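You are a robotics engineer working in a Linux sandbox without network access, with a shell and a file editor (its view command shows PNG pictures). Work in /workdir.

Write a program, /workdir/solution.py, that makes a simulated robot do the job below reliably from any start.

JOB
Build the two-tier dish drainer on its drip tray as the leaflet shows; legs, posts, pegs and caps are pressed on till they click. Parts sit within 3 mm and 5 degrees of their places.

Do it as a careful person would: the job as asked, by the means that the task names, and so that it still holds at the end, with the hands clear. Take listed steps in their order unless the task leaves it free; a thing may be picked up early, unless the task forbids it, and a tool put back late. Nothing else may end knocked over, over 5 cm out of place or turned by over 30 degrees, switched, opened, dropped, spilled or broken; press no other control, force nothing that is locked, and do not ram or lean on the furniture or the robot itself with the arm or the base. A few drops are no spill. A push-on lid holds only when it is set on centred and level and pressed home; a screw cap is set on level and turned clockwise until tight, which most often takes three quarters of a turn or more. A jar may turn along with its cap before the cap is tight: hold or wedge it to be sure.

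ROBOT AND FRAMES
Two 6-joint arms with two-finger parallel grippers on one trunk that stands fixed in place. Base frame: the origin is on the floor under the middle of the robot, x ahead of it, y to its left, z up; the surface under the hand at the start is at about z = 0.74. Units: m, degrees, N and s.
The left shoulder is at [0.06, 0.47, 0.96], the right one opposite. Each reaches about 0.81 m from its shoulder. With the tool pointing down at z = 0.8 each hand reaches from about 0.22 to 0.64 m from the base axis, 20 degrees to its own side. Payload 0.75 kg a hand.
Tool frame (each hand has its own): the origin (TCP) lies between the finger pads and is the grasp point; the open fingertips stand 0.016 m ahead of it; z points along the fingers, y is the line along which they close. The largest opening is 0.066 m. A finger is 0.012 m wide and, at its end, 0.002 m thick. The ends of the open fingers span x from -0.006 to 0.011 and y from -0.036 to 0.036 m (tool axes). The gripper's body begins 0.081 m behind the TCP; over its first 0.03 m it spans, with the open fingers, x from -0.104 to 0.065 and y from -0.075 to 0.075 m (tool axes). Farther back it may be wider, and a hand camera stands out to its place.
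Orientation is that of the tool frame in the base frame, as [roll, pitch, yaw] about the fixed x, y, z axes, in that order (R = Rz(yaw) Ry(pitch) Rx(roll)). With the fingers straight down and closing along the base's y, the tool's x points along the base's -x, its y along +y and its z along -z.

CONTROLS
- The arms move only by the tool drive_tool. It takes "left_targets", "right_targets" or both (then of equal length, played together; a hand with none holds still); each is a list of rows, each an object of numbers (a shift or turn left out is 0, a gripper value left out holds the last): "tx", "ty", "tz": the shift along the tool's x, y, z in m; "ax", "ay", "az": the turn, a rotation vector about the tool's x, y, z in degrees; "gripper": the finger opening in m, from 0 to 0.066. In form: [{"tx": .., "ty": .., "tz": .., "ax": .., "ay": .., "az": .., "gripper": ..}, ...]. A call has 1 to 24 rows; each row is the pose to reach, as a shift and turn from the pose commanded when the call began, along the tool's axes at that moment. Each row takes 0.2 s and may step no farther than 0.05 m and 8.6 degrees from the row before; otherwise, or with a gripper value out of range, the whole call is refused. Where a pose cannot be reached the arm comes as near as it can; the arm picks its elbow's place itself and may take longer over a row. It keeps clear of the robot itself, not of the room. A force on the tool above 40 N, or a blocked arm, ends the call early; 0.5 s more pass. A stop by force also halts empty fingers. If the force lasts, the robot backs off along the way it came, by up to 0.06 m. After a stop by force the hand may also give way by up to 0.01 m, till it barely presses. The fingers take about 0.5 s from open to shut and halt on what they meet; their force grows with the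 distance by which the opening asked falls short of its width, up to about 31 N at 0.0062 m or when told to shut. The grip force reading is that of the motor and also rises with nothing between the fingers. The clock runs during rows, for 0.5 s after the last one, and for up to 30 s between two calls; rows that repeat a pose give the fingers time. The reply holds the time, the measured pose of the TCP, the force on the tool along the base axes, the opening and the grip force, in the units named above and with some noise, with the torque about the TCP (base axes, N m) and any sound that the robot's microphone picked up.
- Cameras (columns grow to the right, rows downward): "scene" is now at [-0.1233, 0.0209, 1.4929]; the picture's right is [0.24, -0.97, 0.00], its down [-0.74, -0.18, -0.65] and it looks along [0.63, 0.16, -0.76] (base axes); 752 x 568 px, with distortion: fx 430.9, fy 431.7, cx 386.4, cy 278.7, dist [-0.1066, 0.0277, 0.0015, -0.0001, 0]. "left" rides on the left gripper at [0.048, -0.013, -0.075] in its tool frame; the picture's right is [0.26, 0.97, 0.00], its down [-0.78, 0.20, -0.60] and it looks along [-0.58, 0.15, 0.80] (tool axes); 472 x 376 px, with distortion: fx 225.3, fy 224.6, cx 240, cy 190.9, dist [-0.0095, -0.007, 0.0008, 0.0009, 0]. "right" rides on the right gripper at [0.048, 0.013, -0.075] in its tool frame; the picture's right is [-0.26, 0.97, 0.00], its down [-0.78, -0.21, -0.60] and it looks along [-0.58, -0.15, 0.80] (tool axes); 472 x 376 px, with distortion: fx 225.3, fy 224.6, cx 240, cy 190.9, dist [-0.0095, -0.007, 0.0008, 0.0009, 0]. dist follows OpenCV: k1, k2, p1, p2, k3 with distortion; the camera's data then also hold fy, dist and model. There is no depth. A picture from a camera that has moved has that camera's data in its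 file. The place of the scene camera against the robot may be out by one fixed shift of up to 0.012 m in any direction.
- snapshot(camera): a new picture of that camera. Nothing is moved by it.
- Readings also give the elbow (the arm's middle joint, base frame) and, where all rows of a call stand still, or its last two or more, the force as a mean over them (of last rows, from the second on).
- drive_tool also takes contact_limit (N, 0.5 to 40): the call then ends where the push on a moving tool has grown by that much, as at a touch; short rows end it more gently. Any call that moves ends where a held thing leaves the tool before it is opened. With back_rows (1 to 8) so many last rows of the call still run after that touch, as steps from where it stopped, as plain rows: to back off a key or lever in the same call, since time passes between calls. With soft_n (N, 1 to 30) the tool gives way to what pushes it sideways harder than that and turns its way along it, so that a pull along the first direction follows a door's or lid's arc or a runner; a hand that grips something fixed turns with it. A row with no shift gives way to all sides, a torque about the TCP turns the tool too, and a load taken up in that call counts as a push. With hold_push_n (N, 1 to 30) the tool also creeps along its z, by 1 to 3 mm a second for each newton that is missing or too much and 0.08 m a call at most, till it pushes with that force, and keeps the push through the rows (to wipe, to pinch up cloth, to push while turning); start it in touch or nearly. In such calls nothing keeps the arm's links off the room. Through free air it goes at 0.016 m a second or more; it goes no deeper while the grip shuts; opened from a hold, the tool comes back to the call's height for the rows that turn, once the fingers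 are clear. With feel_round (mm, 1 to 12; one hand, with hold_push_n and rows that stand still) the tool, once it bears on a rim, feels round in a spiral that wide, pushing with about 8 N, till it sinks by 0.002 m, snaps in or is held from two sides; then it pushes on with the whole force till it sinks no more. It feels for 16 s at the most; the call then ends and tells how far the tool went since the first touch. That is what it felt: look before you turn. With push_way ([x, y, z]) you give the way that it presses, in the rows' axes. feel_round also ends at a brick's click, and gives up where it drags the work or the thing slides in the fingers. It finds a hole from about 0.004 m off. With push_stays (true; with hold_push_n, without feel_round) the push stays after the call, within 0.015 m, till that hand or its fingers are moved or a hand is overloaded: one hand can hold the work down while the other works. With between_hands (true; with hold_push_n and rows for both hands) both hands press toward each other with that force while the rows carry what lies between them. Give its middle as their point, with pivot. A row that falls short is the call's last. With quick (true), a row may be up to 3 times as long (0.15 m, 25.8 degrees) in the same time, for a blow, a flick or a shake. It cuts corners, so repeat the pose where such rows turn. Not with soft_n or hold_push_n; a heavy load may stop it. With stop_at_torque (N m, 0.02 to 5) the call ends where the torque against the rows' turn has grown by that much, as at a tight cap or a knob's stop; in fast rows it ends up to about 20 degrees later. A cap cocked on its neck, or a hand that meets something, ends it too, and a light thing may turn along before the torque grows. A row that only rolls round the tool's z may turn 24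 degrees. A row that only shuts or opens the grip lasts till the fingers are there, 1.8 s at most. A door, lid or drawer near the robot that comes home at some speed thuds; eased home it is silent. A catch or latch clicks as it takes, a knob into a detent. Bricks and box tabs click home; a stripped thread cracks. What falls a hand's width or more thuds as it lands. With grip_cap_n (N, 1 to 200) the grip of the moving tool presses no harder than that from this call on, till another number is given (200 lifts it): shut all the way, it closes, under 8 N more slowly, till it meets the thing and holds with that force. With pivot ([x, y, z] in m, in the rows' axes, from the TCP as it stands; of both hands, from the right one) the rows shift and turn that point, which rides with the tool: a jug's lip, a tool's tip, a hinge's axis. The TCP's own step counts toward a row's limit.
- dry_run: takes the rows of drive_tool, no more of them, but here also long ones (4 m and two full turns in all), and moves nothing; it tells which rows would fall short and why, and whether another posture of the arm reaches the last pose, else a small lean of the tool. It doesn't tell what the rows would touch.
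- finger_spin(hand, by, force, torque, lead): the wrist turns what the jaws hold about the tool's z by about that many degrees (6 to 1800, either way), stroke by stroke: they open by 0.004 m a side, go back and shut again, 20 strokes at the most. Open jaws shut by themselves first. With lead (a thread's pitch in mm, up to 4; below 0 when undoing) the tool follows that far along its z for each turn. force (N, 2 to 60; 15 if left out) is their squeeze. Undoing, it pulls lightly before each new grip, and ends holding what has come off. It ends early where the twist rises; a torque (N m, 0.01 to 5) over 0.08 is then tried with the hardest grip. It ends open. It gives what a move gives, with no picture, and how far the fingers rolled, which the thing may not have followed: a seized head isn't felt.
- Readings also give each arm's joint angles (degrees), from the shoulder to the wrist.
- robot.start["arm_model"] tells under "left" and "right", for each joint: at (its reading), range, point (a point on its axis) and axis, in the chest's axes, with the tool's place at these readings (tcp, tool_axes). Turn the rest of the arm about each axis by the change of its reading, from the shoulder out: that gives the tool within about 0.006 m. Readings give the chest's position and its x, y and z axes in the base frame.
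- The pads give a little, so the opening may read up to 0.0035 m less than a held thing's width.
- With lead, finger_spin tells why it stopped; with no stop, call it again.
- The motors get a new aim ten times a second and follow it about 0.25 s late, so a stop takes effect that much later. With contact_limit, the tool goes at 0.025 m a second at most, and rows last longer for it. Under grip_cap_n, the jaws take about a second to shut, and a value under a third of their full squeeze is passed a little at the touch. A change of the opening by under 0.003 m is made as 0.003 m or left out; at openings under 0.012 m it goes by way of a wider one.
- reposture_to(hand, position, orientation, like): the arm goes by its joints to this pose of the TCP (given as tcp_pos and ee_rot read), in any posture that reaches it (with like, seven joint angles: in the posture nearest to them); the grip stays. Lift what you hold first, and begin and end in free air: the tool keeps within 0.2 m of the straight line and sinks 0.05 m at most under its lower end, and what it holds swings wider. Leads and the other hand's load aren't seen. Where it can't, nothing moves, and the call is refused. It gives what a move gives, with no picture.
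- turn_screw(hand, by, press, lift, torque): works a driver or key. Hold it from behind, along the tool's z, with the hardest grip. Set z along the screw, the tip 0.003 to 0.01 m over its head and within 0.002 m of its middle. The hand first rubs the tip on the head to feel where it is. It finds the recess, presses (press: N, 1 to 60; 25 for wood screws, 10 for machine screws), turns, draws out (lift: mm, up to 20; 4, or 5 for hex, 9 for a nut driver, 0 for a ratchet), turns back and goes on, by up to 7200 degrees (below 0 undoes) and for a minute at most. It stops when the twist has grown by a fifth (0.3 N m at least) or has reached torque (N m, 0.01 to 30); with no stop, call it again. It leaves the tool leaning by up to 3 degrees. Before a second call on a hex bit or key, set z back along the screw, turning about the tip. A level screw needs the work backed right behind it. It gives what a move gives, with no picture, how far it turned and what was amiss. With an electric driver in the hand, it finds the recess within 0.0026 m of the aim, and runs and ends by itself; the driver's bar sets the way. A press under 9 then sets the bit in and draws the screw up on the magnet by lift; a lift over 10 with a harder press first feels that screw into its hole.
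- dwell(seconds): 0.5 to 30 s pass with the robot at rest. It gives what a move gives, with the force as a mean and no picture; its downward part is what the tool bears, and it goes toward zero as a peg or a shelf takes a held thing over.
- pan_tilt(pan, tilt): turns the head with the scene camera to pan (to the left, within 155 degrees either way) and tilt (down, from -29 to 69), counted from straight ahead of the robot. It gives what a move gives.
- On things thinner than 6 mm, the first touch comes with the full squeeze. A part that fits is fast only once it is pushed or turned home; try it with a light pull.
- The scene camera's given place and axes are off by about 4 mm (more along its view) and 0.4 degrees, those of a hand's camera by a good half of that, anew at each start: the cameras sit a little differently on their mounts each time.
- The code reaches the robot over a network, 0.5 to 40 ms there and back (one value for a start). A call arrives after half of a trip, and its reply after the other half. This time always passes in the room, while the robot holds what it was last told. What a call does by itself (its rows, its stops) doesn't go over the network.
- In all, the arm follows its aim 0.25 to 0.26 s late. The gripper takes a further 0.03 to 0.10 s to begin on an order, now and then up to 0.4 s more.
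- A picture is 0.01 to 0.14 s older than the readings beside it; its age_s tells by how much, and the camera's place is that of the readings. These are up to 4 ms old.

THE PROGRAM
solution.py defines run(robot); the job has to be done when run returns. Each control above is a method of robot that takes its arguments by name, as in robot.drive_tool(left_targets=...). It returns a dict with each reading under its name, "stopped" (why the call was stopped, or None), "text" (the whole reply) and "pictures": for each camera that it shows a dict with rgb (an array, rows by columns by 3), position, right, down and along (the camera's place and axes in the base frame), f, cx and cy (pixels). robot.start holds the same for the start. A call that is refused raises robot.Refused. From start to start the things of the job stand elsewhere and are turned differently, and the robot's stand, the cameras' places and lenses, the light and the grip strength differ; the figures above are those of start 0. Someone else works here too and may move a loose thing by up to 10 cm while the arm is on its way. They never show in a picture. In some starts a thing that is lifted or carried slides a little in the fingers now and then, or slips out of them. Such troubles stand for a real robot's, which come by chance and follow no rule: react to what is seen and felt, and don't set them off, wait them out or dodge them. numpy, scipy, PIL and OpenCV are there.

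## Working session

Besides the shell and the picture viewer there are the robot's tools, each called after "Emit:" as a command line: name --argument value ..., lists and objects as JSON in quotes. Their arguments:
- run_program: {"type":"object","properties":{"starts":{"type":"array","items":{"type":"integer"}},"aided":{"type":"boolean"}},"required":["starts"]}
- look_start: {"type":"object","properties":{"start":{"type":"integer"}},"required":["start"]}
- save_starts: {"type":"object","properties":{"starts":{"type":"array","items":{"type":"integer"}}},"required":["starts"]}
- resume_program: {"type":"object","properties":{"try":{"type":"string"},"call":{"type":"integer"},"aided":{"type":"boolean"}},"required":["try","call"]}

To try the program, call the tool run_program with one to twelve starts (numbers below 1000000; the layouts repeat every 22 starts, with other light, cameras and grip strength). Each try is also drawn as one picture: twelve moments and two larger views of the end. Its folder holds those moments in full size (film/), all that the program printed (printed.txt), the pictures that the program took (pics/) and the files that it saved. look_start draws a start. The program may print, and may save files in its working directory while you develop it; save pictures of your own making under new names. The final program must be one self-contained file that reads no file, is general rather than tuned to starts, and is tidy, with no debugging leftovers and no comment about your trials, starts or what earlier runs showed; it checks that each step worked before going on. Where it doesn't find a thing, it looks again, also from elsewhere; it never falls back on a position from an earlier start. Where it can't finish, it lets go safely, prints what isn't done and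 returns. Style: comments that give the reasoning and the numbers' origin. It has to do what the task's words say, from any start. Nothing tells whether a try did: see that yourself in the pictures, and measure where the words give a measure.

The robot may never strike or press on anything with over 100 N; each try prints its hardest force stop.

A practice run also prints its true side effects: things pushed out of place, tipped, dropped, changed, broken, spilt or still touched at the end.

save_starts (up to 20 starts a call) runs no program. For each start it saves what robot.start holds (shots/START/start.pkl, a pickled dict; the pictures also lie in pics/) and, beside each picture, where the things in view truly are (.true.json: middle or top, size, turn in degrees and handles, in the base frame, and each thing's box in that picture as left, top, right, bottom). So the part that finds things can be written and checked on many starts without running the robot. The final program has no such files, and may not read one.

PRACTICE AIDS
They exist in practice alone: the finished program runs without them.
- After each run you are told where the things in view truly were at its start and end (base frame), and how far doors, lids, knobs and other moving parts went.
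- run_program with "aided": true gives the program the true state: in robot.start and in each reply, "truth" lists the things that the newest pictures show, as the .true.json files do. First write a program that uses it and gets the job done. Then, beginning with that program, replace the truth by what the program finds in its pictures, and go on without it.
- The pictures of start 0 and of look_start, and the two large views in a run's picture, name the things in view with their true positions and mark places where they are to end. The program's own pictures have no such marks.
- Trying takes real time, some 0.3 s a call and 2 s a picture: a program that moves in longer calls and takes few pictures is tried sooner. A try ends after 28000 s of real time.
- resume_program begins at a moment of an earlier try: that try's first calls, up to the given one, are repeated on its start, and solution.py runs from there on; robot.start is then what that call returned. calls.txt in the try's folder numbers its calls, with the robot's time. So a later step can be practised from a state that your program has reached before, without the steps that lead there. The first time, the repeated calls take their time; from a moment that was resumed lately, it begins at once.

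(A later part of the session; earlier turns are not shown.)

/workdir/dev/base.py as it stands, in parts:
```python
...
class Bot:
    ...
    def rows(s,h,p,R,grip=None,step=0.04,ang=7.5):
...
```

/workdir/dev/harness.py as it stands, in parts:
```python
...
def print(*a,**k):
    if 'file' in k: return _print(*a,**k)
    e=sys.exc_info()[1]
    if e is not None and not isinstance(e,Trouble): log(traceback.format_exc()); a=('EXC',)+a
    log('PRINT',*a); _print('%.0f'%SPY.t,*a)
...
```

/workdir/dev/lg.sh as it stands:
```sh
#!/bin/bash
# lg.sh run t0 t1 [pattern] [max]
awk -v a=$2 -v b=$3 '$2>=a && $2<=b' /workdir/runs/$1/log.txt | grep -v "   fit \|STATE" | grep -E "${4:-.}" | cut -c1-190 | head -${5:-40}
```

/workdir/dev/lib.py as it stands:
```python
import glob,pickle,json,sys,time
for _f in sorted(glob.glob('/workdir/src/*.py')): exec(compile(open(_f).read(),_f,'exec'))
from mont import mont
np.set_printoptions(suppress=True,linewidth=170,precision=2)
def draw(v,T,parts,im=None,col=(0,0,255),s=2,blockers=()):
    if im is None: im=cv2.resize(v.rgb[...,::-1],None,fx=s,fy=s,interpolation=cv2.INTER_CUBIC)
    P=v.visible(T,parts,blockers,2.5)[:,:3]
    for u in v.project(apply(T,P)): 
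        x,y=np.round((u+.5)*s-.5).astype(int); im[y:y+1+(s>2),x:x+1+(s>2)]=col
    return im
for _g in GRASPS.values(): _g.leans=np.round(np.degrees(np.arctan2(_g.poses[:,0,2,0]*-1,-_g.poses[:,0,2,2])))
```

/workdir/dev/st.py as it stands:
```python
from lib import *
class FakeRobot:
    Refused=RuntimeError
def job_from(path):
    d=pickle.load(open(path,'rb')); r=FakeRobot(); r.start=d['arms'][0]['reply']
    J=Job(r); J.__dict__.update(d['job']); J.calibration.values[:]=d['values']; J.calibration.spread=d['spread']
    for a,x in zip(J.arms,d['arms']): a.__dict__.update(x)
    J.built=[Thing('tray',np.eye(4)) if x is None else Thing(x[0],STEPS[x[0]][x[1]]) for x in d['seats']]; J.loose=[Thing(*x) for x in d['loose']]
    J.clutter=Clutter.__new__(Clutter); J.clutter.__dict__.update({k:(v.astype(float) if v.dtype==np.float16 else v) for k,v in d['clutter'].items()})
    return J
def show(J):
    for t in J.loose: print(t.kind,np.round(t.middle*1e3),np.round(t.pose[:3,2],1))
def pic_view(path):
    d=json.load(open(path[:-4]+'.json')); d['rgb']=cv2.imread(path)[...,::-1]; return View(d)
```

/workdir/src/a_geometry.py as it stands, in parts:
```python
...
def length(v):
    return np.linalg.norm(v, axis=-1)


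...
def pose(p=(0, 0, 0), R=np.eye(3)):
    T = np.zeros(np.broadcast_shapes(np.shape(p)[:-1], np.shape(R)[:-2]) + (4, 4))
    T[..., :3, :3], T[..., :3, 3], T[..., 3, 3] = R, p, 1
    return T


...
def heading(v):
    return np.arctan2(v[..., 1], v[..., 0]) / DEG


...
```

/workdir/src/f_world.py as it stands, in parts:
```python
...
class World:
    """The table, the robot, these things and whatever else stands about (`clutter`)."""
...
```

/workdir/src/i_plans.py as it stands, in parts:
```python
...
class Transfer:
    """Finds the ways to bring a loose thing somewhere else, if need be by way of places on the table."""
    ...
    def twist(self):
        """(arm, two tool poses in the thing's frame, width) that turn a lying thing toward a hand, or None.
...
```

Emit:
save_starts --starts '[320,321,322,323,324,325,326,327,328,329,330,331,332,333,334,335,336,337,338,339]'

```text
shots/320: start.pkl, pics/000_scene.true.json, pics/000_right.true.json, pics/000_left.true.json
shots/321: start.pkl, pics/000_scene.true.json, pics/000_right.true.json, pics/000_left.true.json
shots/322: start.pkl, pics/000_scene.true.json, pics/000_right.true.json, pics/000_left.true.json
shots/323: start.pkl, pics/000_scene.true.json, pics/000_right.true.json, pics/000_left.true.json
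shots/324: start.pkl, pics/000_scene.true.json, pics/000_right.true.json, pics/000_left.true.json
shots/325: start.pkl, pics/000_scene.true.json, pics/000_right.true.json, pics/000_left.true.json
shots/326: start.pkl, pics/000_scene.true.json, pics/000_right.true.json, pics/000_left.true.json
shots/327: start.pkl, pics/000_scene.true.json, pics/000_right.true.json, pics/000_left.true.json
shots/328: start.pkl, pics/000_scene.true.json, pics/000_right.true.json, pics/000_left.true.json
shots/329: start.pkl, pics/000_scene.true.json, pics/000_right.true.json, pics/000_left.true.json
shots/330: start.pkl, pics/000_scene.true.json, pics/000_right.true.json, pics/000_left.true.json
shots/331: start.pkl, pics/000_scene.true.json, pics/000_right.true.json, pics/000_left.true.json
shots/332: start.pkl, pics/000_scene.true.json, pics/000_right.true.json, pics/000_left.true.json
shots/333: start.pkl, pics/000_scene.true.json, pics/000_right.true.json, pics/000_left.true.json
shots/334: start.pkl, pics/000_scene.true.json, pics/000_right.true.json, pics/000_left.true.json
shots/335: start.pkl, pics/000_scene.true.json, pics/000_right.true.json, pics/000_left.true.json
shots/336: start.pkl, pics/000_scene.true.json, pics/000_right.true.json, pics/000_left.true.json
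shots/337: start.pkl, pics/000_scene.true.json, pics/000_right.true.json, pics/000_left.true.json
shots/338: start.pkl, pics/000_scene.true.json, pics/000_right.true.json, pics/000_left.true.json
shots/339: start.pkl, pics/000_scene.true.json, pics/000_right.true.json, pics/000_left.true.json
```

Emit:
save_starts --starts '[340,341,342,343,344,345,346,347,348,349,350,351,352,353,354,355,356,357,358,359]'

```text
shots/340: start.pkl, pics/000_scene.true.json, pics/000_right.true.json, pics/000_left.true.json
shots/341: start.pkl, pics/000_scene.true.json, pics/000_right.true.json, pics/000_left.true.json
shots/342: start.pkl, pics/000_scene.true.json, pics/000_right.true.json, pics/000_left.true.json
shots/343: start.pkl, pics/000_scene.true.json, pics/000_right.true.json, pics/000_left.true.json
shots/344: start.pkl, pics/000_scene.true.json, pics/000_right.true.json, pics/000_left.true.json
shots/345: start.pkl, pics/000_scene.true.json, pics/000_right.true.json, pics/000_left.true.json
shots/346: start.pkl, pics/000_scene.true.json, pics/000_right.true.json, pics/000_left.true.json
shots/347: start.pkl, pics/000_scene.true.json, pics/000_right.true.json, pics/000_left.true.json
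shots/348: start.pkl, pics/000_scene.true.json, pics/000_right.true.json, pics/000_left.true.json
shots/349: start.pkl, pics/000_scene.true.json, pics/000_right.true.json, pics/000_left.true.json
shots/350: start.pkl, pics/000_scene.true.json, pics/000_right.true.json, pics/000_left.true.json
shots/351: start.pkl, pics/000_scene.true.json, pics/000_right.true.json, pics/000_left.true.json
shots/352: start.pkl, pics/000_scene.true.json, pics/000_right.true.json, pics/000_left.true.json
shots/353: start.pkl, pics/000_scene.true.json, pics/000_right.true.json, pics/000_left.true.json
shots/354: start.pkl, pics/000_scene.true.json, pics/000_right.true.json, pics/000_left.true.json
shots/355: start.pkl, pics/000_scene.true.json, pics/000_right.true.json, pics/000_left.true.json
shots/356: start.pkl, pics/000_scene.true.json, pics/000_right.true.json, pics/000_left.true.json
shots/357: start.pkl, pics/000_scene.true.json, pics/000_right.true.json, pics/000_left.true.json
shots/358: start.pkl, pics/000_scene.true.json, pics/000_right.true.json, pics/000_left.true.json
shots/359: start.pkl, pics/000_scene.true.json, pics/000_right.true.json, pics/000_left.true.json
```

Emit:
save_starts --starts '[360,361,362,363,364,365,366,367,368,369,370,371,372,373,374,375,376,377,378,205]'

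```text
shots/360: start.pkl, pics/000_scene.true.json, pics/000_right.true.json, pics/000_left.true.json
shots/361: start.pkl, pics/000_scene.true.json, pics/000_right.true.json, pics/000_left.true.json
shots/362: start.pkl, pics/000_scene.true.json, pics/000_right.true.json, pics/000_left.true.json
shots/363: start.pkl, pics/000_scene.true.json, pics/000_right.true.json, pics/000_left.true.json
shots/364: start.pkl, pics/000_scene.true.json, pics/000_right.true.json, pics/000_left.true.json
shots/365: start.pkl, pics/000_scene.true.json, pics/000_right.true.json, pics/000_left.true.json
shots/366: start.pkl, pics/000_scene.true.json, pics/000_right.true.json, pics/000_left.true.json
shots/367: start.pkl, pics/000_scene.true.json, pics/000_right.true.json, pics/000_left.true.json
shots/368: start.pkl, pics/000_scene.true.json, pics/000_right.true.json, pics/000_left.true.json
shots/369: start.pkl, pics/000_scene.true.json, pics/000_right.true.json, pics/000_left.true.json
shots/370: start.pkl, pics/000_scene.true.json, pics/000_right.true.json, pics/000_left.true.json
shots/371: start.pkl, pics/000_scene.true.json, pics/000_right.true.json, pics/000_left.true.json
shots/372: start.pkl, pics/000_scene.true.json, pics/000_right.true.json, pics/000_left.true.json
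shots/373: start.pkl, pics/000_scene.true.json, pics/000_right.true.json, pics/000_left.true.json
shots/374: start.pkl, pics/000_scene.true.json, pics/000_right.true.json, pics/000_left.true.json
shots/375: start.pkl, pics/000_scene.true.json, pics/000_right.true.json, pics/000_left.true.json
shots/376: start.pkl, pics/000_scene.true.json, pics/000_right.true.json, pics/000_left.true.json
shots/377: start.pkl, pics/000_scene.true.json, pics/000_right.true.json, pics/000_left.true.json
shots/378: start.pkl, pics/000_scene.true.json, pics/000_right.true.json, pics/000_left.true.json
shots/205: start.pkl, pics/000_scene.true.json, pics/000_right.true.json, pics/000_left.true.json
```

```bash
cd /workdir; dev/lg.sh 026_start209 270 332 . 44; echo; dev/lg.sh 026_start210 0 2000 "stock|MOVE peg|SEARCH|TWIST|PRINT" 30
```

```text
133  270.5  loose [312.1 138.9 749.6] hd -163 lead 0.26 truth- [2.9 1.1 0.4] tilt 90
136  275.2  closed 19.7 off [-0.5 -1.2  0.4  0.2 -0.1 -0.1] q [ -69.2   35.8  110.8   57.6   47.2 -131.9]
138  277.0  load open 19.7 F 30 truth- [1.5 1.  0.9] tilt 90
142  292.1  load open 19.7 F 30 truth- [3.6 1.4 0.6] tilt 3
142  292.1  load open 19.7 F 30 truth- [3.7 1.4 0.6] tilt 3
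144  294.0  load open 19.7 F 30 truth- [2.7 1.2 0.3] tilt 0
146  298.2    start q [-67.   50.2  84.   76.5  51.7  56.7] at [-1.   0.1 14.5] axis [-0.2  0.1] F [-0.4  2.8  0.8] open 19.7
149  300.6    push 2 at [-1.2 -1.   3.2] axis [0.5 0.9] F [0.2 0.2 1.3] open 19.7
151  302.3    push 6 at [-0.5 -0.6  1.9] axis [-0.  1.] F [-2.7  6.7 20.5] open 19.7
153  303.8    push 9 at [-1.4 -1.5  1.5] axis [0.7 2.5] F [-1.1  5.8 21. ] open 19.7
155  305.1    push 12 at [-1.4 -1.1  1.4] axis [0.8 2.1] F [-2.4  7.9 27.6] open 19.7
157  306.6    push 16 at [-1.3 -1.   1.5] axis [0.7 2.1] F [-3.7  7.2 35.7] open 19.7
158  307.9    [drive_tool] stopped in row 3 (left hand): the force on the tool passed its limit at 43 N (the readings are from after the stop); the commanded pose is now the measured one | s
158  307.9 PRINT Looking the work over: the left arm stopped: stopped in row 3 (left hand): the force on the tool passed its limit at 43 N (the readings are from after the stop); the command
159  308.6    [reposture_to] None | stops so far: 1, the hardest at 43 N
160  310.4    [drive_tool] None | stops so far: 1, the hardest at 43 N
160  310.4 PRINT Looking the work over: there is no way for the left arm
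161  313.9    [drive_tool] None | stops so far: 1, the hardest at 43 N
161  313.9 PRINT Looking the work over: there is no way for the left arm
162  317.3    [drive_tool] None | stops so far: 1, the hardest at 43 N
162  317.3 PRINT Looking the work over: there is no way for the left arm
163  320.7    [drive_tool] None | stops so far: 1, the hardest at 43 N
163  320.7 PRINT Looking the work over: there is no way for the left arm
164  324.1    [drive_tool] None | stops so far: 1, the hardest at 43 N
164  324.1 PRINT Looking the work over: there is no way for the left arm
165  327.5    [drive_tool] None | stops so far: 1, the hardest at 43 N
165  327.5 PRINT Looking the work over: there is no way for the left arm
166  330.7    [drive_tool] None | stops so far: 1, the hardest at 43 N
166  330.7 PRINT Looking the work over: there is no way for the left arm
166  330.7 PRINT Looking the work over: there is no way for the left arm
166  330.7 PRINT Looking the work over: there is no way for the left arm
166  330.7 PRINT Looking the work over: there is no way for the left arm
166  330.7 PRINT Looking the work over: there is no way for the left arm
166  330.7 PRINT Looking the work over: there is no way for the left arm
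166  330.7 PRINT Looking the work over: there is no way for the left arm
166  330.7 PRINT Looking the work over: there is no way for the left arm
166  330.7 PRINT Looking the work over: there is no way for the left arm
166  330.7 PRINT Looking the work over: there is no way for the left arm
166  330.7 PRINT Looking the work over: there is no way for the left arm
166  330.7 PRINT Looking the work over: there is no way for the left arm
166  330.7 PRINT Looking the work over: there is no way for the left arm
166  330.7 PRINT Looking the work over: there is no way for the left arm
166  330.7 PRINT Looking the work over: there is no way for the left arm
166  330.7 PRINT Looking the work over: there is no way for the left arm

  7   13.0 stock 9s {} {'peg': 1}
 48  119.5 stock 8s {} {'peg': 1}
129  270.6 PRINT Looking the work over: the right hand has no room
498  863.3 ===== MOVE peg [ 453.6 -363.8  749.5] axis [ 0.4 -0.9 -0.1] right lean -42 at [0, 0, 30] to seat [ 30.8   0.  171.4]
524  901.6 ===== MOVE peg [ 420.6 -313.4  749.5] axis [-0.1 -1.  -0.1] right lean -42 at [0, 0, 30] to seat [-35.    0.  171.4]
552  945.3 PRINT Looking the work over: no peg can be brought to its seat
556  957.2 stock 0s {} {'peg': 1}
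558  959.0 stock 0s {} {'peg': 1}
560  961.2 stock 1s {} {'peg': 1}
560  961.2 ===== SEARCH 4
569  972.5 PRINT Looking the work over: no peg can be brought to its seat
572  982.4 stock 0s {} {'peg': 1}
574  984.2 stock 0s {} {'peg': 1}
576  986.3 stock 1s {} {'peg': 1}
576  986.3 ===== SEARCH 4
585  996.1 PRINT Looking the work over: no peg can be brought to its seat
588 1005.5 stock 0s {} {'peg': 1}
590 1007.2 stock 0s {} {'peg': 1}
592 1009.4 stock 1s {} {'peg': 1}
592 1009.4 ===== SEARCH 4
602 1026.9 PRINT built 13 of 18, cpu 133
```

```bash
cd /workdir/dev; cat > t45.py <<'E'
import glob,re,collections,numpy as np
c=collections.defaultdict(collections.Counter); rows=[]
for run in sorted(glob.glob('../runs/02[4-9]_*')+glob.glob('../runs/03*')):
    kind=None; hist=[]
    for l in open(run+'/log.txt'):
        m=re.search(r'MOVE (\w+)',l)
        if m: kind=m[1]
        if 'start q' in l: hist=[]; q=re.search(r'q \[(.*?)\]',l)[1]
        m=re.search(r'push (\S+) at \[(.*?)\] axis \[(.*?)\] F \[(.*?)\]',l)
        if m: hist.append((float(m[1]),float(m[4].split()[2]),m[3]))
        if ('pressed True' in l or 'force on the tool' in l and 'PRINT' in l) and kind in('leg','post','peg','cap'):
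            c[kind][hist[-1][0]]+=1; rows.append((max(h[1] for h in hist),run[8:],kind,' '.join(q.split()),[h[:2] for h in hist]))
for k in c: print(k,sorted(c[k].items()))
print(np.percentile([r[0] for r in rows],[10,50,90,97]))
for r in sorted(rows)[-8:]: print(*r[1:])
E
python t45.py
```

```text
leg [(6.0, 1), (9.0, 48), (12.0, 21), (16.0, 7)]
post [(6.0, 3), (9.0, 33), (12.0, 26)]
peg [(9.0, 32), (12.0, 9)]
cap [(3.0, 11), (3.5, 1), (6.0, 37), (9.0, 1), (20.0, 1), (30.0, 1)]
[11.01  15.    17.9   19.214]
026_start216 leg 60.2 43.4 105. -83.3 62.5 145. [(2.0, 5.6), (3.5, 0.5), (6.0, 11.5), (9.0, 14.6), (12.0, 19.2)]
024_start93 post -52.8 30.2 79.1 24.8 66. 100.7 [(2.0, 1.1), (6.0, 11.4), (9.0, 14.2), (12.0, 19.4)]
026_start199 leg -24.7 51.2 76. -52.5 69.9 -56.5 [(2.0, 5.1), (3.5, 8.8), (6.0, 7.9), (9.0, 13.6), (12.0, 19.5)]
025_start105 cap -59.4 8.6 106.3 47.3 64.4 -100.8 [(2.0, 5.5), (3.5, 9.4), (2.0, 7.0), (3.0, 8.1), (6.0, 13.4), (9.0, 16.7), (12.0, 20.0), (16.0, 19.5), (20.0, 21.9)]
026_start200 leg -37.5 29.9 100.2 1.7 50.7 -96.7 [(2.0, 0.2), (6.0, 16.9), (9.0, 20.4), (12.0, 12.3), (16.0, 24.7)]
025_start104 leg -46.8 47.4 71.3 -1.6 36.5 5.5 [(2.0, 10.1), (3.5, 12.5), (2.0, 8.3), (3.5, 11.0), (2.0, 0.3), (3.0, 5.2), (3.0, 9.6), (6.0, 14.9), (9.0, 19.2), (12.0, 20.6), (16.0, 27.2)]
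026_start209 leg -67. 50.2 84. 76.5 51.7 56.7 [(2.0, 1.3), (6.0, 20.5), (9.0, 21.0), (12.0, 27.6), (16.0, 35.7)]
026_start199 cap 25.4 24.4 93. 66.2 61.3 73.3 [(2.0, 1.5), (6.0, 7.4), (9.0, 15.1), (12.0, 17.2), (16.0, 21.3), (20.0, 24.7), (25.0, 29.9), (30.0, 36.8)]
```

View /workdir/runs/026_start210/fit000.jpg

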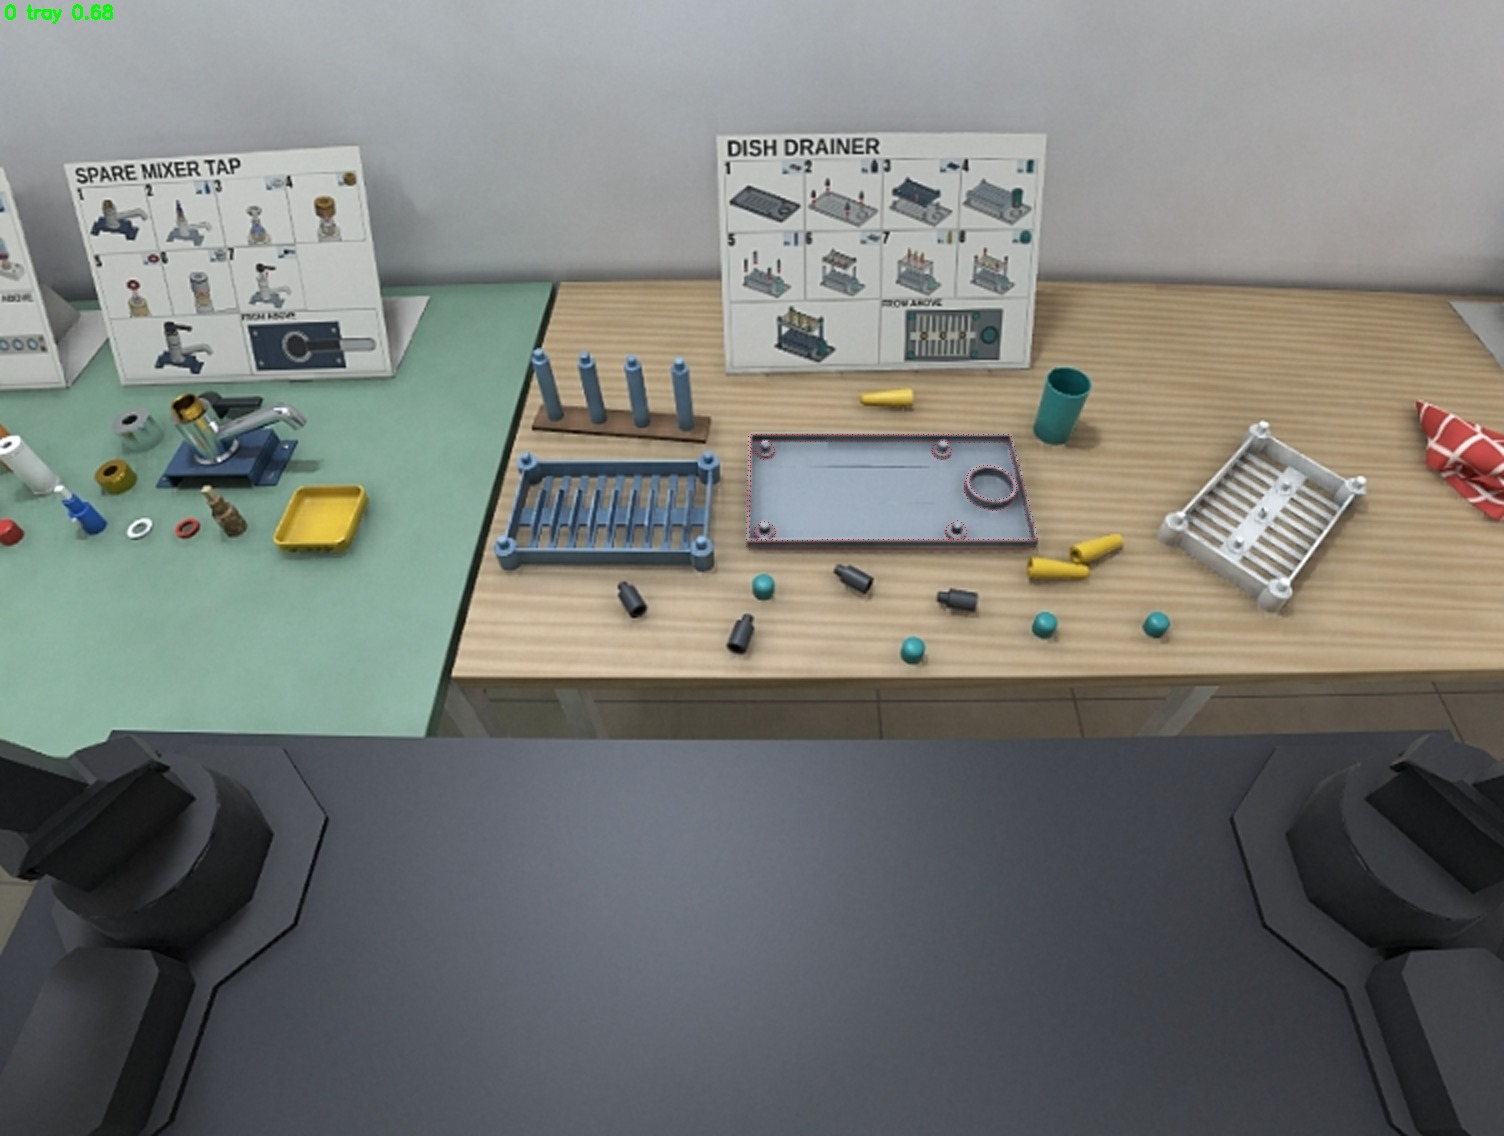

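```bash
cd /workdir/dev; ls ../runs/026_start210/state* | sort -V | head -2; cat > t46.py <<'E'
from st import *
np.seterr(all='ignore')
J=job_from(sorted(glob.glob('../runs/026_start210/state*'),key=lambda s:int(s.split('state')[1][:-4]))[0])
for t in J.loose:
    if t.kind=='peg':
        a=J.arms[1]; print(np.round(t.middle*1e3),t.pose[:3,2],'far',length((t.middle-a.origin)[:2]),'radial',heading(t.middle-a.origin),'hd',heading(t.pose[:3,2]))
        for n,w in dict(all=J.world,empty=World([]),drainer=World(J.drainer),clutter=World([],J.clutter),loose=World(J.loose)).items():
            x=Transfer(J.arms,w,t); print(' ',n,x.first.min(),x.twist() is not None)
print(J.arms[1].errors)
E
python t46.py
```

```text
../runs/026_start210/state50.pkl
../runs/026_start210/state67.pkl
[ 704. -141.  750.] [-0.17  0.98 -0.08] far 0.7222320901867061 radial 27.05440140201358 hd 99.84986885505536
  all inf False
  empty inf False
  drainer inf False
  clutter inf False
  loose inf False
[ 421. -313.  750.] [-0.07 -0.99 -0.08] far 0.3924349658966498 radial 23.457579247917014 hd -94.09002476279059
  all 2.845329179283647 True
  empty 1.605295806590759 True
  drainer 1.605295806590759 True
  clutter 1.605295806590759 True
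  loose 2.825022297546712 True
[ 454. -364.  749.] [ 0.41 -0.91 -0.08] far 0.4069814466473964 radial 15.071350344912398 hd -65.82936424328986
  all 2.0804734036265216 True
  empty 1.6246082176931838 True
  drainer 1.6246082176931838 True
  clutter 1.6246082176931838 True
  loose 2.0804734036265216 True
[ 0.07 -0.03  0.03 -0.1  -0.56  0.01  0.    0.    0.   -0.    0.    0.    0.    0.   -0.  ]
```

```bash
cd /workdir; grep -v STATE runs/026_start213/log.txt | cut -c1-130 | sed -n '1,26p'; echo; dev/lg.sh 026_start199 1030 1400 "MOVE|PRINT|PUT|load|loose|pressed|SEAT" 60 | cut -c1-150; grep "fit.* n [0-9]\{3,\} " runs/026_start199/log.txt | awk '$2>1100 && $2<1250' | cut -c1-110
```

```text
  6   10.8   fit 0 tray share 0.72 n 522 off [-0.2 -2.4  3.4  0.5  0.2  0. ] 0.3s
  9   33.4   fit 1 tray share 0.68 n 646 off [-7.4  4.  -3.2  0.3  1.6 -2.3] 0.7s
 11   38.5   fit 2 tray share 0.67 n 609 off [ 6.6  5.3  7.9  0.3 -1.  -0. ] 0.5s
 13   44.0   fit 3 tray share 0.68 n 656 off [-4.6  2.4 -1.3  0.4  0.9  0.3] 0.2s
 15   48.2   fit 4 tray share 0.68 n 541 off [ 0.1  1.9  0.5 -0.1  0.2  0.1] 0.2s
 17   52.0   fit 5 tray share 0.75 n 545 off [-1.9 -0.   0.1  0.1  0.1 -0.1] 0.2s
 19   56.9   fit 6 tray share 0.77 n 731 off [-0.4 -0.7  0.1  0.1  0.1  0.1] 0.2s
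 21   58.7   fit 7 tray share 0.69 n 757 off [-0.3  0.2  0.1  0.2  0.2  0.1] 0.2s
 21   58.7 errors [-0.1 -0.1  0.  -0.3 -1.3 -2.6] [-1.3 -1.7 -1. ] [-0.1  0.2  0.1] [-1.7  0.4 -0.1]
 25   74.0   fit 8 tray share 0.74 n 626 off [-13.   -0.4   2.4   1.    1.1   1. ] 0.4s
 28   80.7   fit 9 tray share 0.75 n 868 off [11.8  2.8 -2.5 -0.9 -0.9 -0.3] 0.6s
 30   85.5   fit 10 tray share 0.24 n 775 off [ -0.8 -10.    0.3   0.2  -0.3  -0.2] 0.2s
 32   88.5   fit 11 tray share 0.62 n 714 off [ -2.8 -23.   -4.4   0.6  -0.1  -0.7] 0.3s
 34   90.1   fit 12 tray share 0.56 n 565 off [ -4.2 -23.7  -4.1   0.6   0.6  -0.6] 0.2s
 34   90.1 PRINT Looking the work over: the right camera does not find the tray
 37   97.6   fit 13 tray share 0.70 n 534 off [ 0.  -3.3  4.8  0.6  0.2  0.1] 0.2s
 40  121.5   fit 14 tray share 0.67 n 864 off [-7.4 -0.2 -4.8 -0.5  2.2 -2. ] 0.7s
 43  130.8   fit 15 tray share 0.72 n 745 off [-2.7  6.3  3.   0.6 -0.1  0.7] 0.7s
 45  136.1   fit 16 tray share 0.72 n 606 off [-4.7  3.6  0.1  0.4  0.2  0.2] 0.2s
 47  141.1   fit 17 tray share 0.81 n 791 off [0.8 1.  1.6 0.1 0.  0.2] 0.2s
 49  145.7   fit 18 tray share 0.69 n 644 off [-1.3  1.  -0.4  0.2 -0.   0. ] 0.2s
 51  150.9   fit 19 tray share 0.68 n 632 off [0.3 1.4 1.2 0.  0.1 0.2] 0.2s
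 54  158.0   fit 20 tray share 0.67 n 621 off [-0.8  0.8 -0.1  0.2 -0.   0.1] 0.2s
 54  158.0 errors [-0.3 -0.1 -0.2 -0.3 -1.3 -2.5] [-1.5 -2.  -0. ] [-0.1  0.2  0.1] [-2.6  1.  -0.5]
 58  172.3   fit 21 tray share 0.69 n 781 off [-6.1 -0.4  7.3  1.4  1.3  0.5] 0.5s
 61  180.6   fit 22 tray share 0.71 n 701 off [-3.8  6.4 -8.8 -0.6 -0.5  0.8] 0.6s

616 1044.3  pressed False
620 1052.7  load open 22.0 F 31 truth- [-1.  -4.9 -1.1] tilt 0
620 1052.7  load open 22.0 F 31 truth- [-1.  -5.  -1.1] tilt 0
620 1052.7 PRINT Looking the work over: the cap has slid too far in the fingers to be pressed
624 1062.6 ===== PUT AWAY cap
625 1062.6  load open 22.0 F 30 truth- [-3.4 -4.5 -1. ] tilt 53
627 1070.2  load open 22.0 F 31 truth- [-4.  -5.1 -0.7] tilt 53
632 1076.7 ===== MOVE cap [ 528.4 -450.1  755.8] axis [ 0.5 -0.6  0.6] right lean 38 at [0, 0, 10] to seat [ 75.   65.  195.7]
634 1080.4 PRINT Looking the work over: the cap is not where it was
638 1085.8 ===== MOVE cap [ 670.5 -131.1  750.4] axis [ 0. -0.  1.] right lean -45 at [0, 0, 10] to seat [ 75.   65.  195.7]
640 1093.7  loose [ 671.  -130.3  750.4] hd 152 lead 0.16 truth- [-3.  -5.7  0.6] tilt 0
642 1095.0  loose [ 670.9 -130.1  750.2] hd 170 lead 0.44 truth- [-2.9 -5.9  0.8] tilt 0
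644 1096.6  loose [ 671.1 -130.3  750.1] hd 168 lead 0.70 truth- [-3.1 -5.7  0.9] tilt 0
651 1106.9  load open 22.6 F 31 truth- [-2.8 -5.7  0.2] tilt 0
653 1112.2  load open 22.6 F 32 truth- [-1.8 -5.3  1. ] tilt 1
653 1112.2  load open 22.6 F 32 truth- [-1.8 -5.3  1.1] tilt 1
653 1112.2 PRINT Looking the work over: the drainer is not where it was
657 1123.9 ===== PUT AWAY cap
658 1123.9  load open 22.6 F 32 truth- [-3.4 -3.7  0.2] tilt 45
661 1135.3  load open 22.6 F 31 truth- [-3.9 -3.8 -0.7] tilt 1
666 1141.2 ===== MOVE cap [ 479.3 -399.3  750.5] axis [0. 0. 1.] right lean -24 at [0, 0, 10] to seat [ 75.   65.  195.7]
668 1145.2  loose [ 478.7 -399.5  749.9] hd 18 lead 0.99 truth- [-3.7 -3.5  1.1] tilt 0
673 1151.7  load open 22.6 F 31 truth- [-3.3 -4.1  0.1] tilt 0
676 1158.2  load open 22.6 F 31 truth- [-1.4 -5.8  0.6] tilt 1
676 1158.2  load open 22.6 F 31 truth- [-1.4 -5.8  0.7] tilt 1
676 1158.2 PRINT Looking the work over: the drainer is not where it was
680 1168.5 ===== PUT AWAY cap
681 1168.5  load open 22.6 F 31 truth- [-3.1 -3.4 -0.5] tilt 23
684 1178.9  load open 22.6 F 30 truth- [-4.4 -3.8 -0.1] tilt 1
689 1184.6 ===== MOVE cap [ 530.4 -398.7  750.5] axis [0. 0. 1.] right lean 24 at [0, 0, 10] to seat [ 75.   65.  195.7]
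691 1189.3  loose [ 528.9 -395.2  751. ] hd 167 lead 0.89 truth- [-3.9 -4.8 -0. ] tilt 0
696 1195.7  load open 22.6 F 31 truth- [-4.5 -3.7 -1.2] tilt 0
699 1202.1  load open 22.6 F 30 truth- [-1.4 -4.8 -0.7] tilt 3
699 1202.1  load open 22.6 F 30 truth- [-1.4 -4.7 -0.6] tilt 3
699 1202.1 PRINT Looking the work over: the drainer is not where it was
703 1210.4 ===== PUT AWAY cap
704 1210.4  load open 22.6 F 31 truth- [-3.5 -3.4 -1.1] tilt 25
706 1218.2  load open 22.6 F 31 truth- [-3.6 -3.6 -1.8] tilt 6
711 1223.9 ===== MOVE cap [ 529.9 -399.8  750.5] axis [0. 0. 1.] right lean 52 at [0, 0, 10] to seat [ 75.   65.  195.7]
713 1228.1  loose [ 530.8 -400.3  751.4] hd 155 lead 0.76 truth- [-3.8 -3.7 -0.4] tilt 0
720 1237.6  load open 22.9 F 32 truth- [-2.3 -4.9 -1.5] tilt 0
723 1245.3  load open 22.9 F 31 truth- [-1.4 -4.2 -1.5] tilt 5
723 1245.3  load open 22.9 F 31 truth- [-1.3 -4.2 -1.5] tilt 5
723 1245.3 PRINT Looking the work over: the drainer is not where it was
727 1255.0 ===== PUT AWAY cap
728 1255.0  load open 22.9 F 31 truth- [-3.5 -3.8 -0.9] tilt 52
731 1266.9  load open 22.9 F 31 truth- [-4.5 -2.3 -0.4] tilt 3
736 1272.6 ===== MOVE cap [ 528.5 -401.8  750.5] axis [0. 0. 1.] right lean 38 at [0, 0, 10] to seat [ 75.   65.  195.7]
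738 1276.7  loose [ 527.6 -400.8  751.1] hd 152 lead 0.71 truth- [-3.6 -3.2 -0.1] tilt 0
740 1278.7  loose [ 527.5 -400.6  751.5] hd 134 lead 1.03 truth- [-3.5 -3.4 -0.5] tilt 0
745 1285.0  load open 22.6 F 31 truth- [-3.7 -3.8 -0.8] tilt 0
748 1291.8  load open 22.6 F 31 truth- [-1.6 -4.8 -0.7] tilt 1
748 1291.8  load open 22.6 F 31 truth- [-1.6 -4.7 -0.7] tilt 1
750 1293.3  load open 22.6 F 31 truth- [-2.1 -4.8 -1. ] tilt 1
757 1302.4  pressed True
760 1305.2  SEAT cap [ 1.   0.4 -0.2  1.1 -0.2 -0. ] truth- [-2.3 -6.4 -0.2] tilt 0
761 1305.2 ===== MOVE cap [ 353.8 -130.4  750.5] axis [-0.  0.  1.] left lean 32 at [0, 0, 10] to seat [-145.   -65.   195.7]
766 1321.6  loose [ 354.  -130.8  751.2] hd 164 lead 0.46 truth- [-3.  -3.2 -0.2] tilt 0
776 1338.0  load open 22.9 F 31 truth- [-2.8 -3.5 -1.8] tilt 0
779 1346.1  load open 22.9 F 32 truth- [-3.3 -4.4 -0.5] tilt 2
653 1112.2   fit 371 cap share 0.68 n 1633 off [ 1.9 -2.6  0.  -0.1 -0.  -1.1] 0.2s
657 1123.9   fit 372 cap share 0.59 n 1545 off [ 1.7 -1.4  0.8 -0.   0.1 -0.6] 0.3s
666 1141.2   fit 375 cap share 0.60 n 1545 off [ 1.5 -1.2  0.6 -0.   0.1 -0.5] 0.3s
668 1145.2   fit 377 cap share 0.46 n 101 off [-0.8 -0.5 -0.3 -0.  -0.   0.1] 0.1s
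676 1158.2   fit 381 cap share 0.67 n 1501 off [ 1.6 -1.5  0.2  0.1 -0.1 -1. ] 0.2s
680 1168.5   fit 382 cap share 0.60 n 1544 off [ 1.5 -1.3  0.7 -0.1  0.1 -0.5] 0.2s
689 1184.6   fit 385 cap share 0.60 n 1545 off [ 1.2 -1.1  0.7 -0.   0.1 -0.4] 0.3s
691 1189.3   fit 387 cap share 0.46 n 138 off [-4.2  1.2 -1.6 -0.3  0.1 -0.5] 0.1s
699 1202.1   fit 391 cap share 0.79 n 851 off [ 1.1 -1.2 -0.4  0.1  0.2 -0.9] 0.2s
703 1210.4   fit 392 cap share 0.60 n 1548 off [ 1.3 -1.2  0.8 -0.   0.  -0.5] 0.3s
711 1223.9   fit 395 cap share 0.60 n 1544 off [ 1.1 -1.   0.7 -0.   0.1 -0.4] 0.3s
713 1228.1   fit 397 cap share 0.39 n 162 off [-1.  -2.6  0.9 -0.2 -0.1  1. ] 0.1s
723 1245.3   fit 401 cap share 0.78 n 226 off [ 1.3 -1.5 -0.2  0.2  0.2 -0.9] 0.1s
```

```bash
cd /workdir; dev/lg.sh 026_start199 1005 1045 . 24 | cut -c1-150; grep "fit" runs/026_start199/log.txt | awk '$2>1025 && $2<1045' | cut -c1-110 | head -9;  dev/lg.sh 026_start209 255 270 MOVE; grep "fit" runs/026_start209/log.txt | awk '$2>293 && $2<320' | cut -c1-110
```

```text
580 1012.3    push 2 at [-0.1  2.  10.7] axis [-0.8  2.8] F [-1.5 -0.8  8.6] open 22.6
582 1013.7    push 3.5 at [-0.3  2.4 10.5] axis [-1.5  3.9] F [-1.9 -0.8 10.2] open 22.3
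584 1015.1    push 6 at [ 0.1  2.7 10.3] axis [-3.8  5.8] F [ 0.7  0.3 13.2] open 22.3
586 1016.6    push 9 at [ 2.8 -0.6  8. ] axis [-19.9  32.6] F [ 5.1  2.2 16.5] open 22.3
591 1025.3    push 2 at [ 4.8 -5.3 11.3] axis [-20.1  32.5] F [3.  1.3 2.5] open 22.3
593 1026.7    push 3.5 at [ 4.1 -4.2  7.8] axis [-19.6  31.2] F [-0.6 -1.3  9. ] open 22.3
595 1028.1    push 6 at [ 4.5 -3.1  7.6] axis [-19.3  29.6] F [-0.4 -0.6 13.9] open 22.3
597 1029.6    push 9 at [ 4.8 -2.6  7.4] axis [-19.4  29.5] F [-0.1  0.  16.4] open 22.3
599 1031.2    push 3 at [ 4.5 -2.4  7.3] axis [-19.2  29.3] F [-1.8 -1.3  9.6] open 22.3
601 1032.5    push 3 at [ 4.4 -2.5  7.3] axis [-19.4  29.3] F [-1.7 -1.4 10.1] open 22.3
603 1033.9    push 6 at [ 4.3 -2.2  6.9] axis [-19.3  29.1] F [-2.1 -1.8 13. ] open 22.3
605 1035.3    push 9 at [ 4.7 -2.2  6.9] axis [-19.3  28.8] F [ 1.8 -0.5 18. ] open 22.3
607 1036.8    push 12 at [ 4.8 -2.2  6.9] axis [-19.6  29. ] F [-2.9 -2.6 19.5] open 22.3
609 1038.3    push 16 at [ 5.  -4.7  6.7] axis [-17.1  25.6] F [ 0.1 -1.9 22.1] open 22.0
611 1039.8    push 20 at [ 5.  -3.1  6. ] axis [-15.8  25.4] F [ 1.1  0.  33.9] open 22.3
613 1041.2    push 25 at [ 5.6 -4.1  6.3] axis [-15.8  25.5] F [-3.9 -3.6 35.2] open 22.3
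615 1042.6    push 30 at [ 5.6 -4.6  6.6] axis [-15.9  25.7] F [-6.4 -5.1 37.9] open 22.3
616 1044.3  pressed False
591 1025.3   fit 339 cap share 0.80 n 63 off [-0.4  0.1  0.1 -0.2  0.2  0. ] 0.1s
593 1026.7   fit 340 cap share 0.79 n 64 off [ 1.3 -0.4  0.1 -1.2 -1.1 -0.1] 0.1s
595 1028.1   fit 341 cap share 0.81 n 64 off [-0.  -0.7  0.2 -1.5 -1.1  0.1] 0.1s
597 1029.6   fit 342 cap share 0.82 n 62 off [ 0.  -0.4  0.  -0.2  0.1  0. ] 0.1s
599 1031.2   fit 343 cap share 0.80 n 61 off [ 0.2 -0.2 -0.  -0.2 -0.4 -0. ] 0.1s
601 1032.5   fit 344 cap share 0.78 n 59 off [ 0.1  0.  -0.  -0.1  0.1 -0. ] 0.1s
603 1033.9   fit 345 cap share 0.80 n 60 off [ 0.2 -0.2  0.  -0.3 -0.2 -0. ] 0.1s
605 1035.3   fit 346 cap share 0.82 n 62 off [-0.1 -0.2  0.  -0.2  0.   0. ] 0.1s
607 1036.8   fit 347 cap share 0.80 n 61 off [-0.2  0.3  0.1  0.1  0.3 -0. ] 0.1s
130  260.1 ===== MOVE leg [312.5 138.7 750.3] axis [-1.  -0.3  0. ] left lean -52 at [0, 0, 19] to seat [-145.  -65.   10.]
144  294.0   fit 57 leg share 0.90 n 100 off [ 0.2 -0.   0.   0.1 -0.3 -0. ] 0.1s
144  294.0   fit 58 leg share 0.68 n 402 off [ 0.3  0.3  0.6  0.2 -0.2  0. ] 0.1s
149  300.6   fit 59 leg share 0.83 n 101 off [-0.3  0.2 -0.1  0.3  0.7 -0. ] 0.1s
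151  302.3   fit 60 leg share 0.89 n 101 off [-0.2 -0.3  0.1 -0.5  0.1 -0. ] 0.1s
153  303.8   fit 61 leg share 0.94 n 82 off [-0.9  0.3  0.1  0.5  1.3 -0. ] 0.1s
155  305.1   fit 62 leg share 0.82 n 102 off [ 0.3  0.  -0.   0.1 -0.4 -0. ] 0.2s
157  306.6   fit 63 leg share 0.82 n 102 off [-0.1 -0.   0.  -0.1  0.1 -0. ] 0.1s
```

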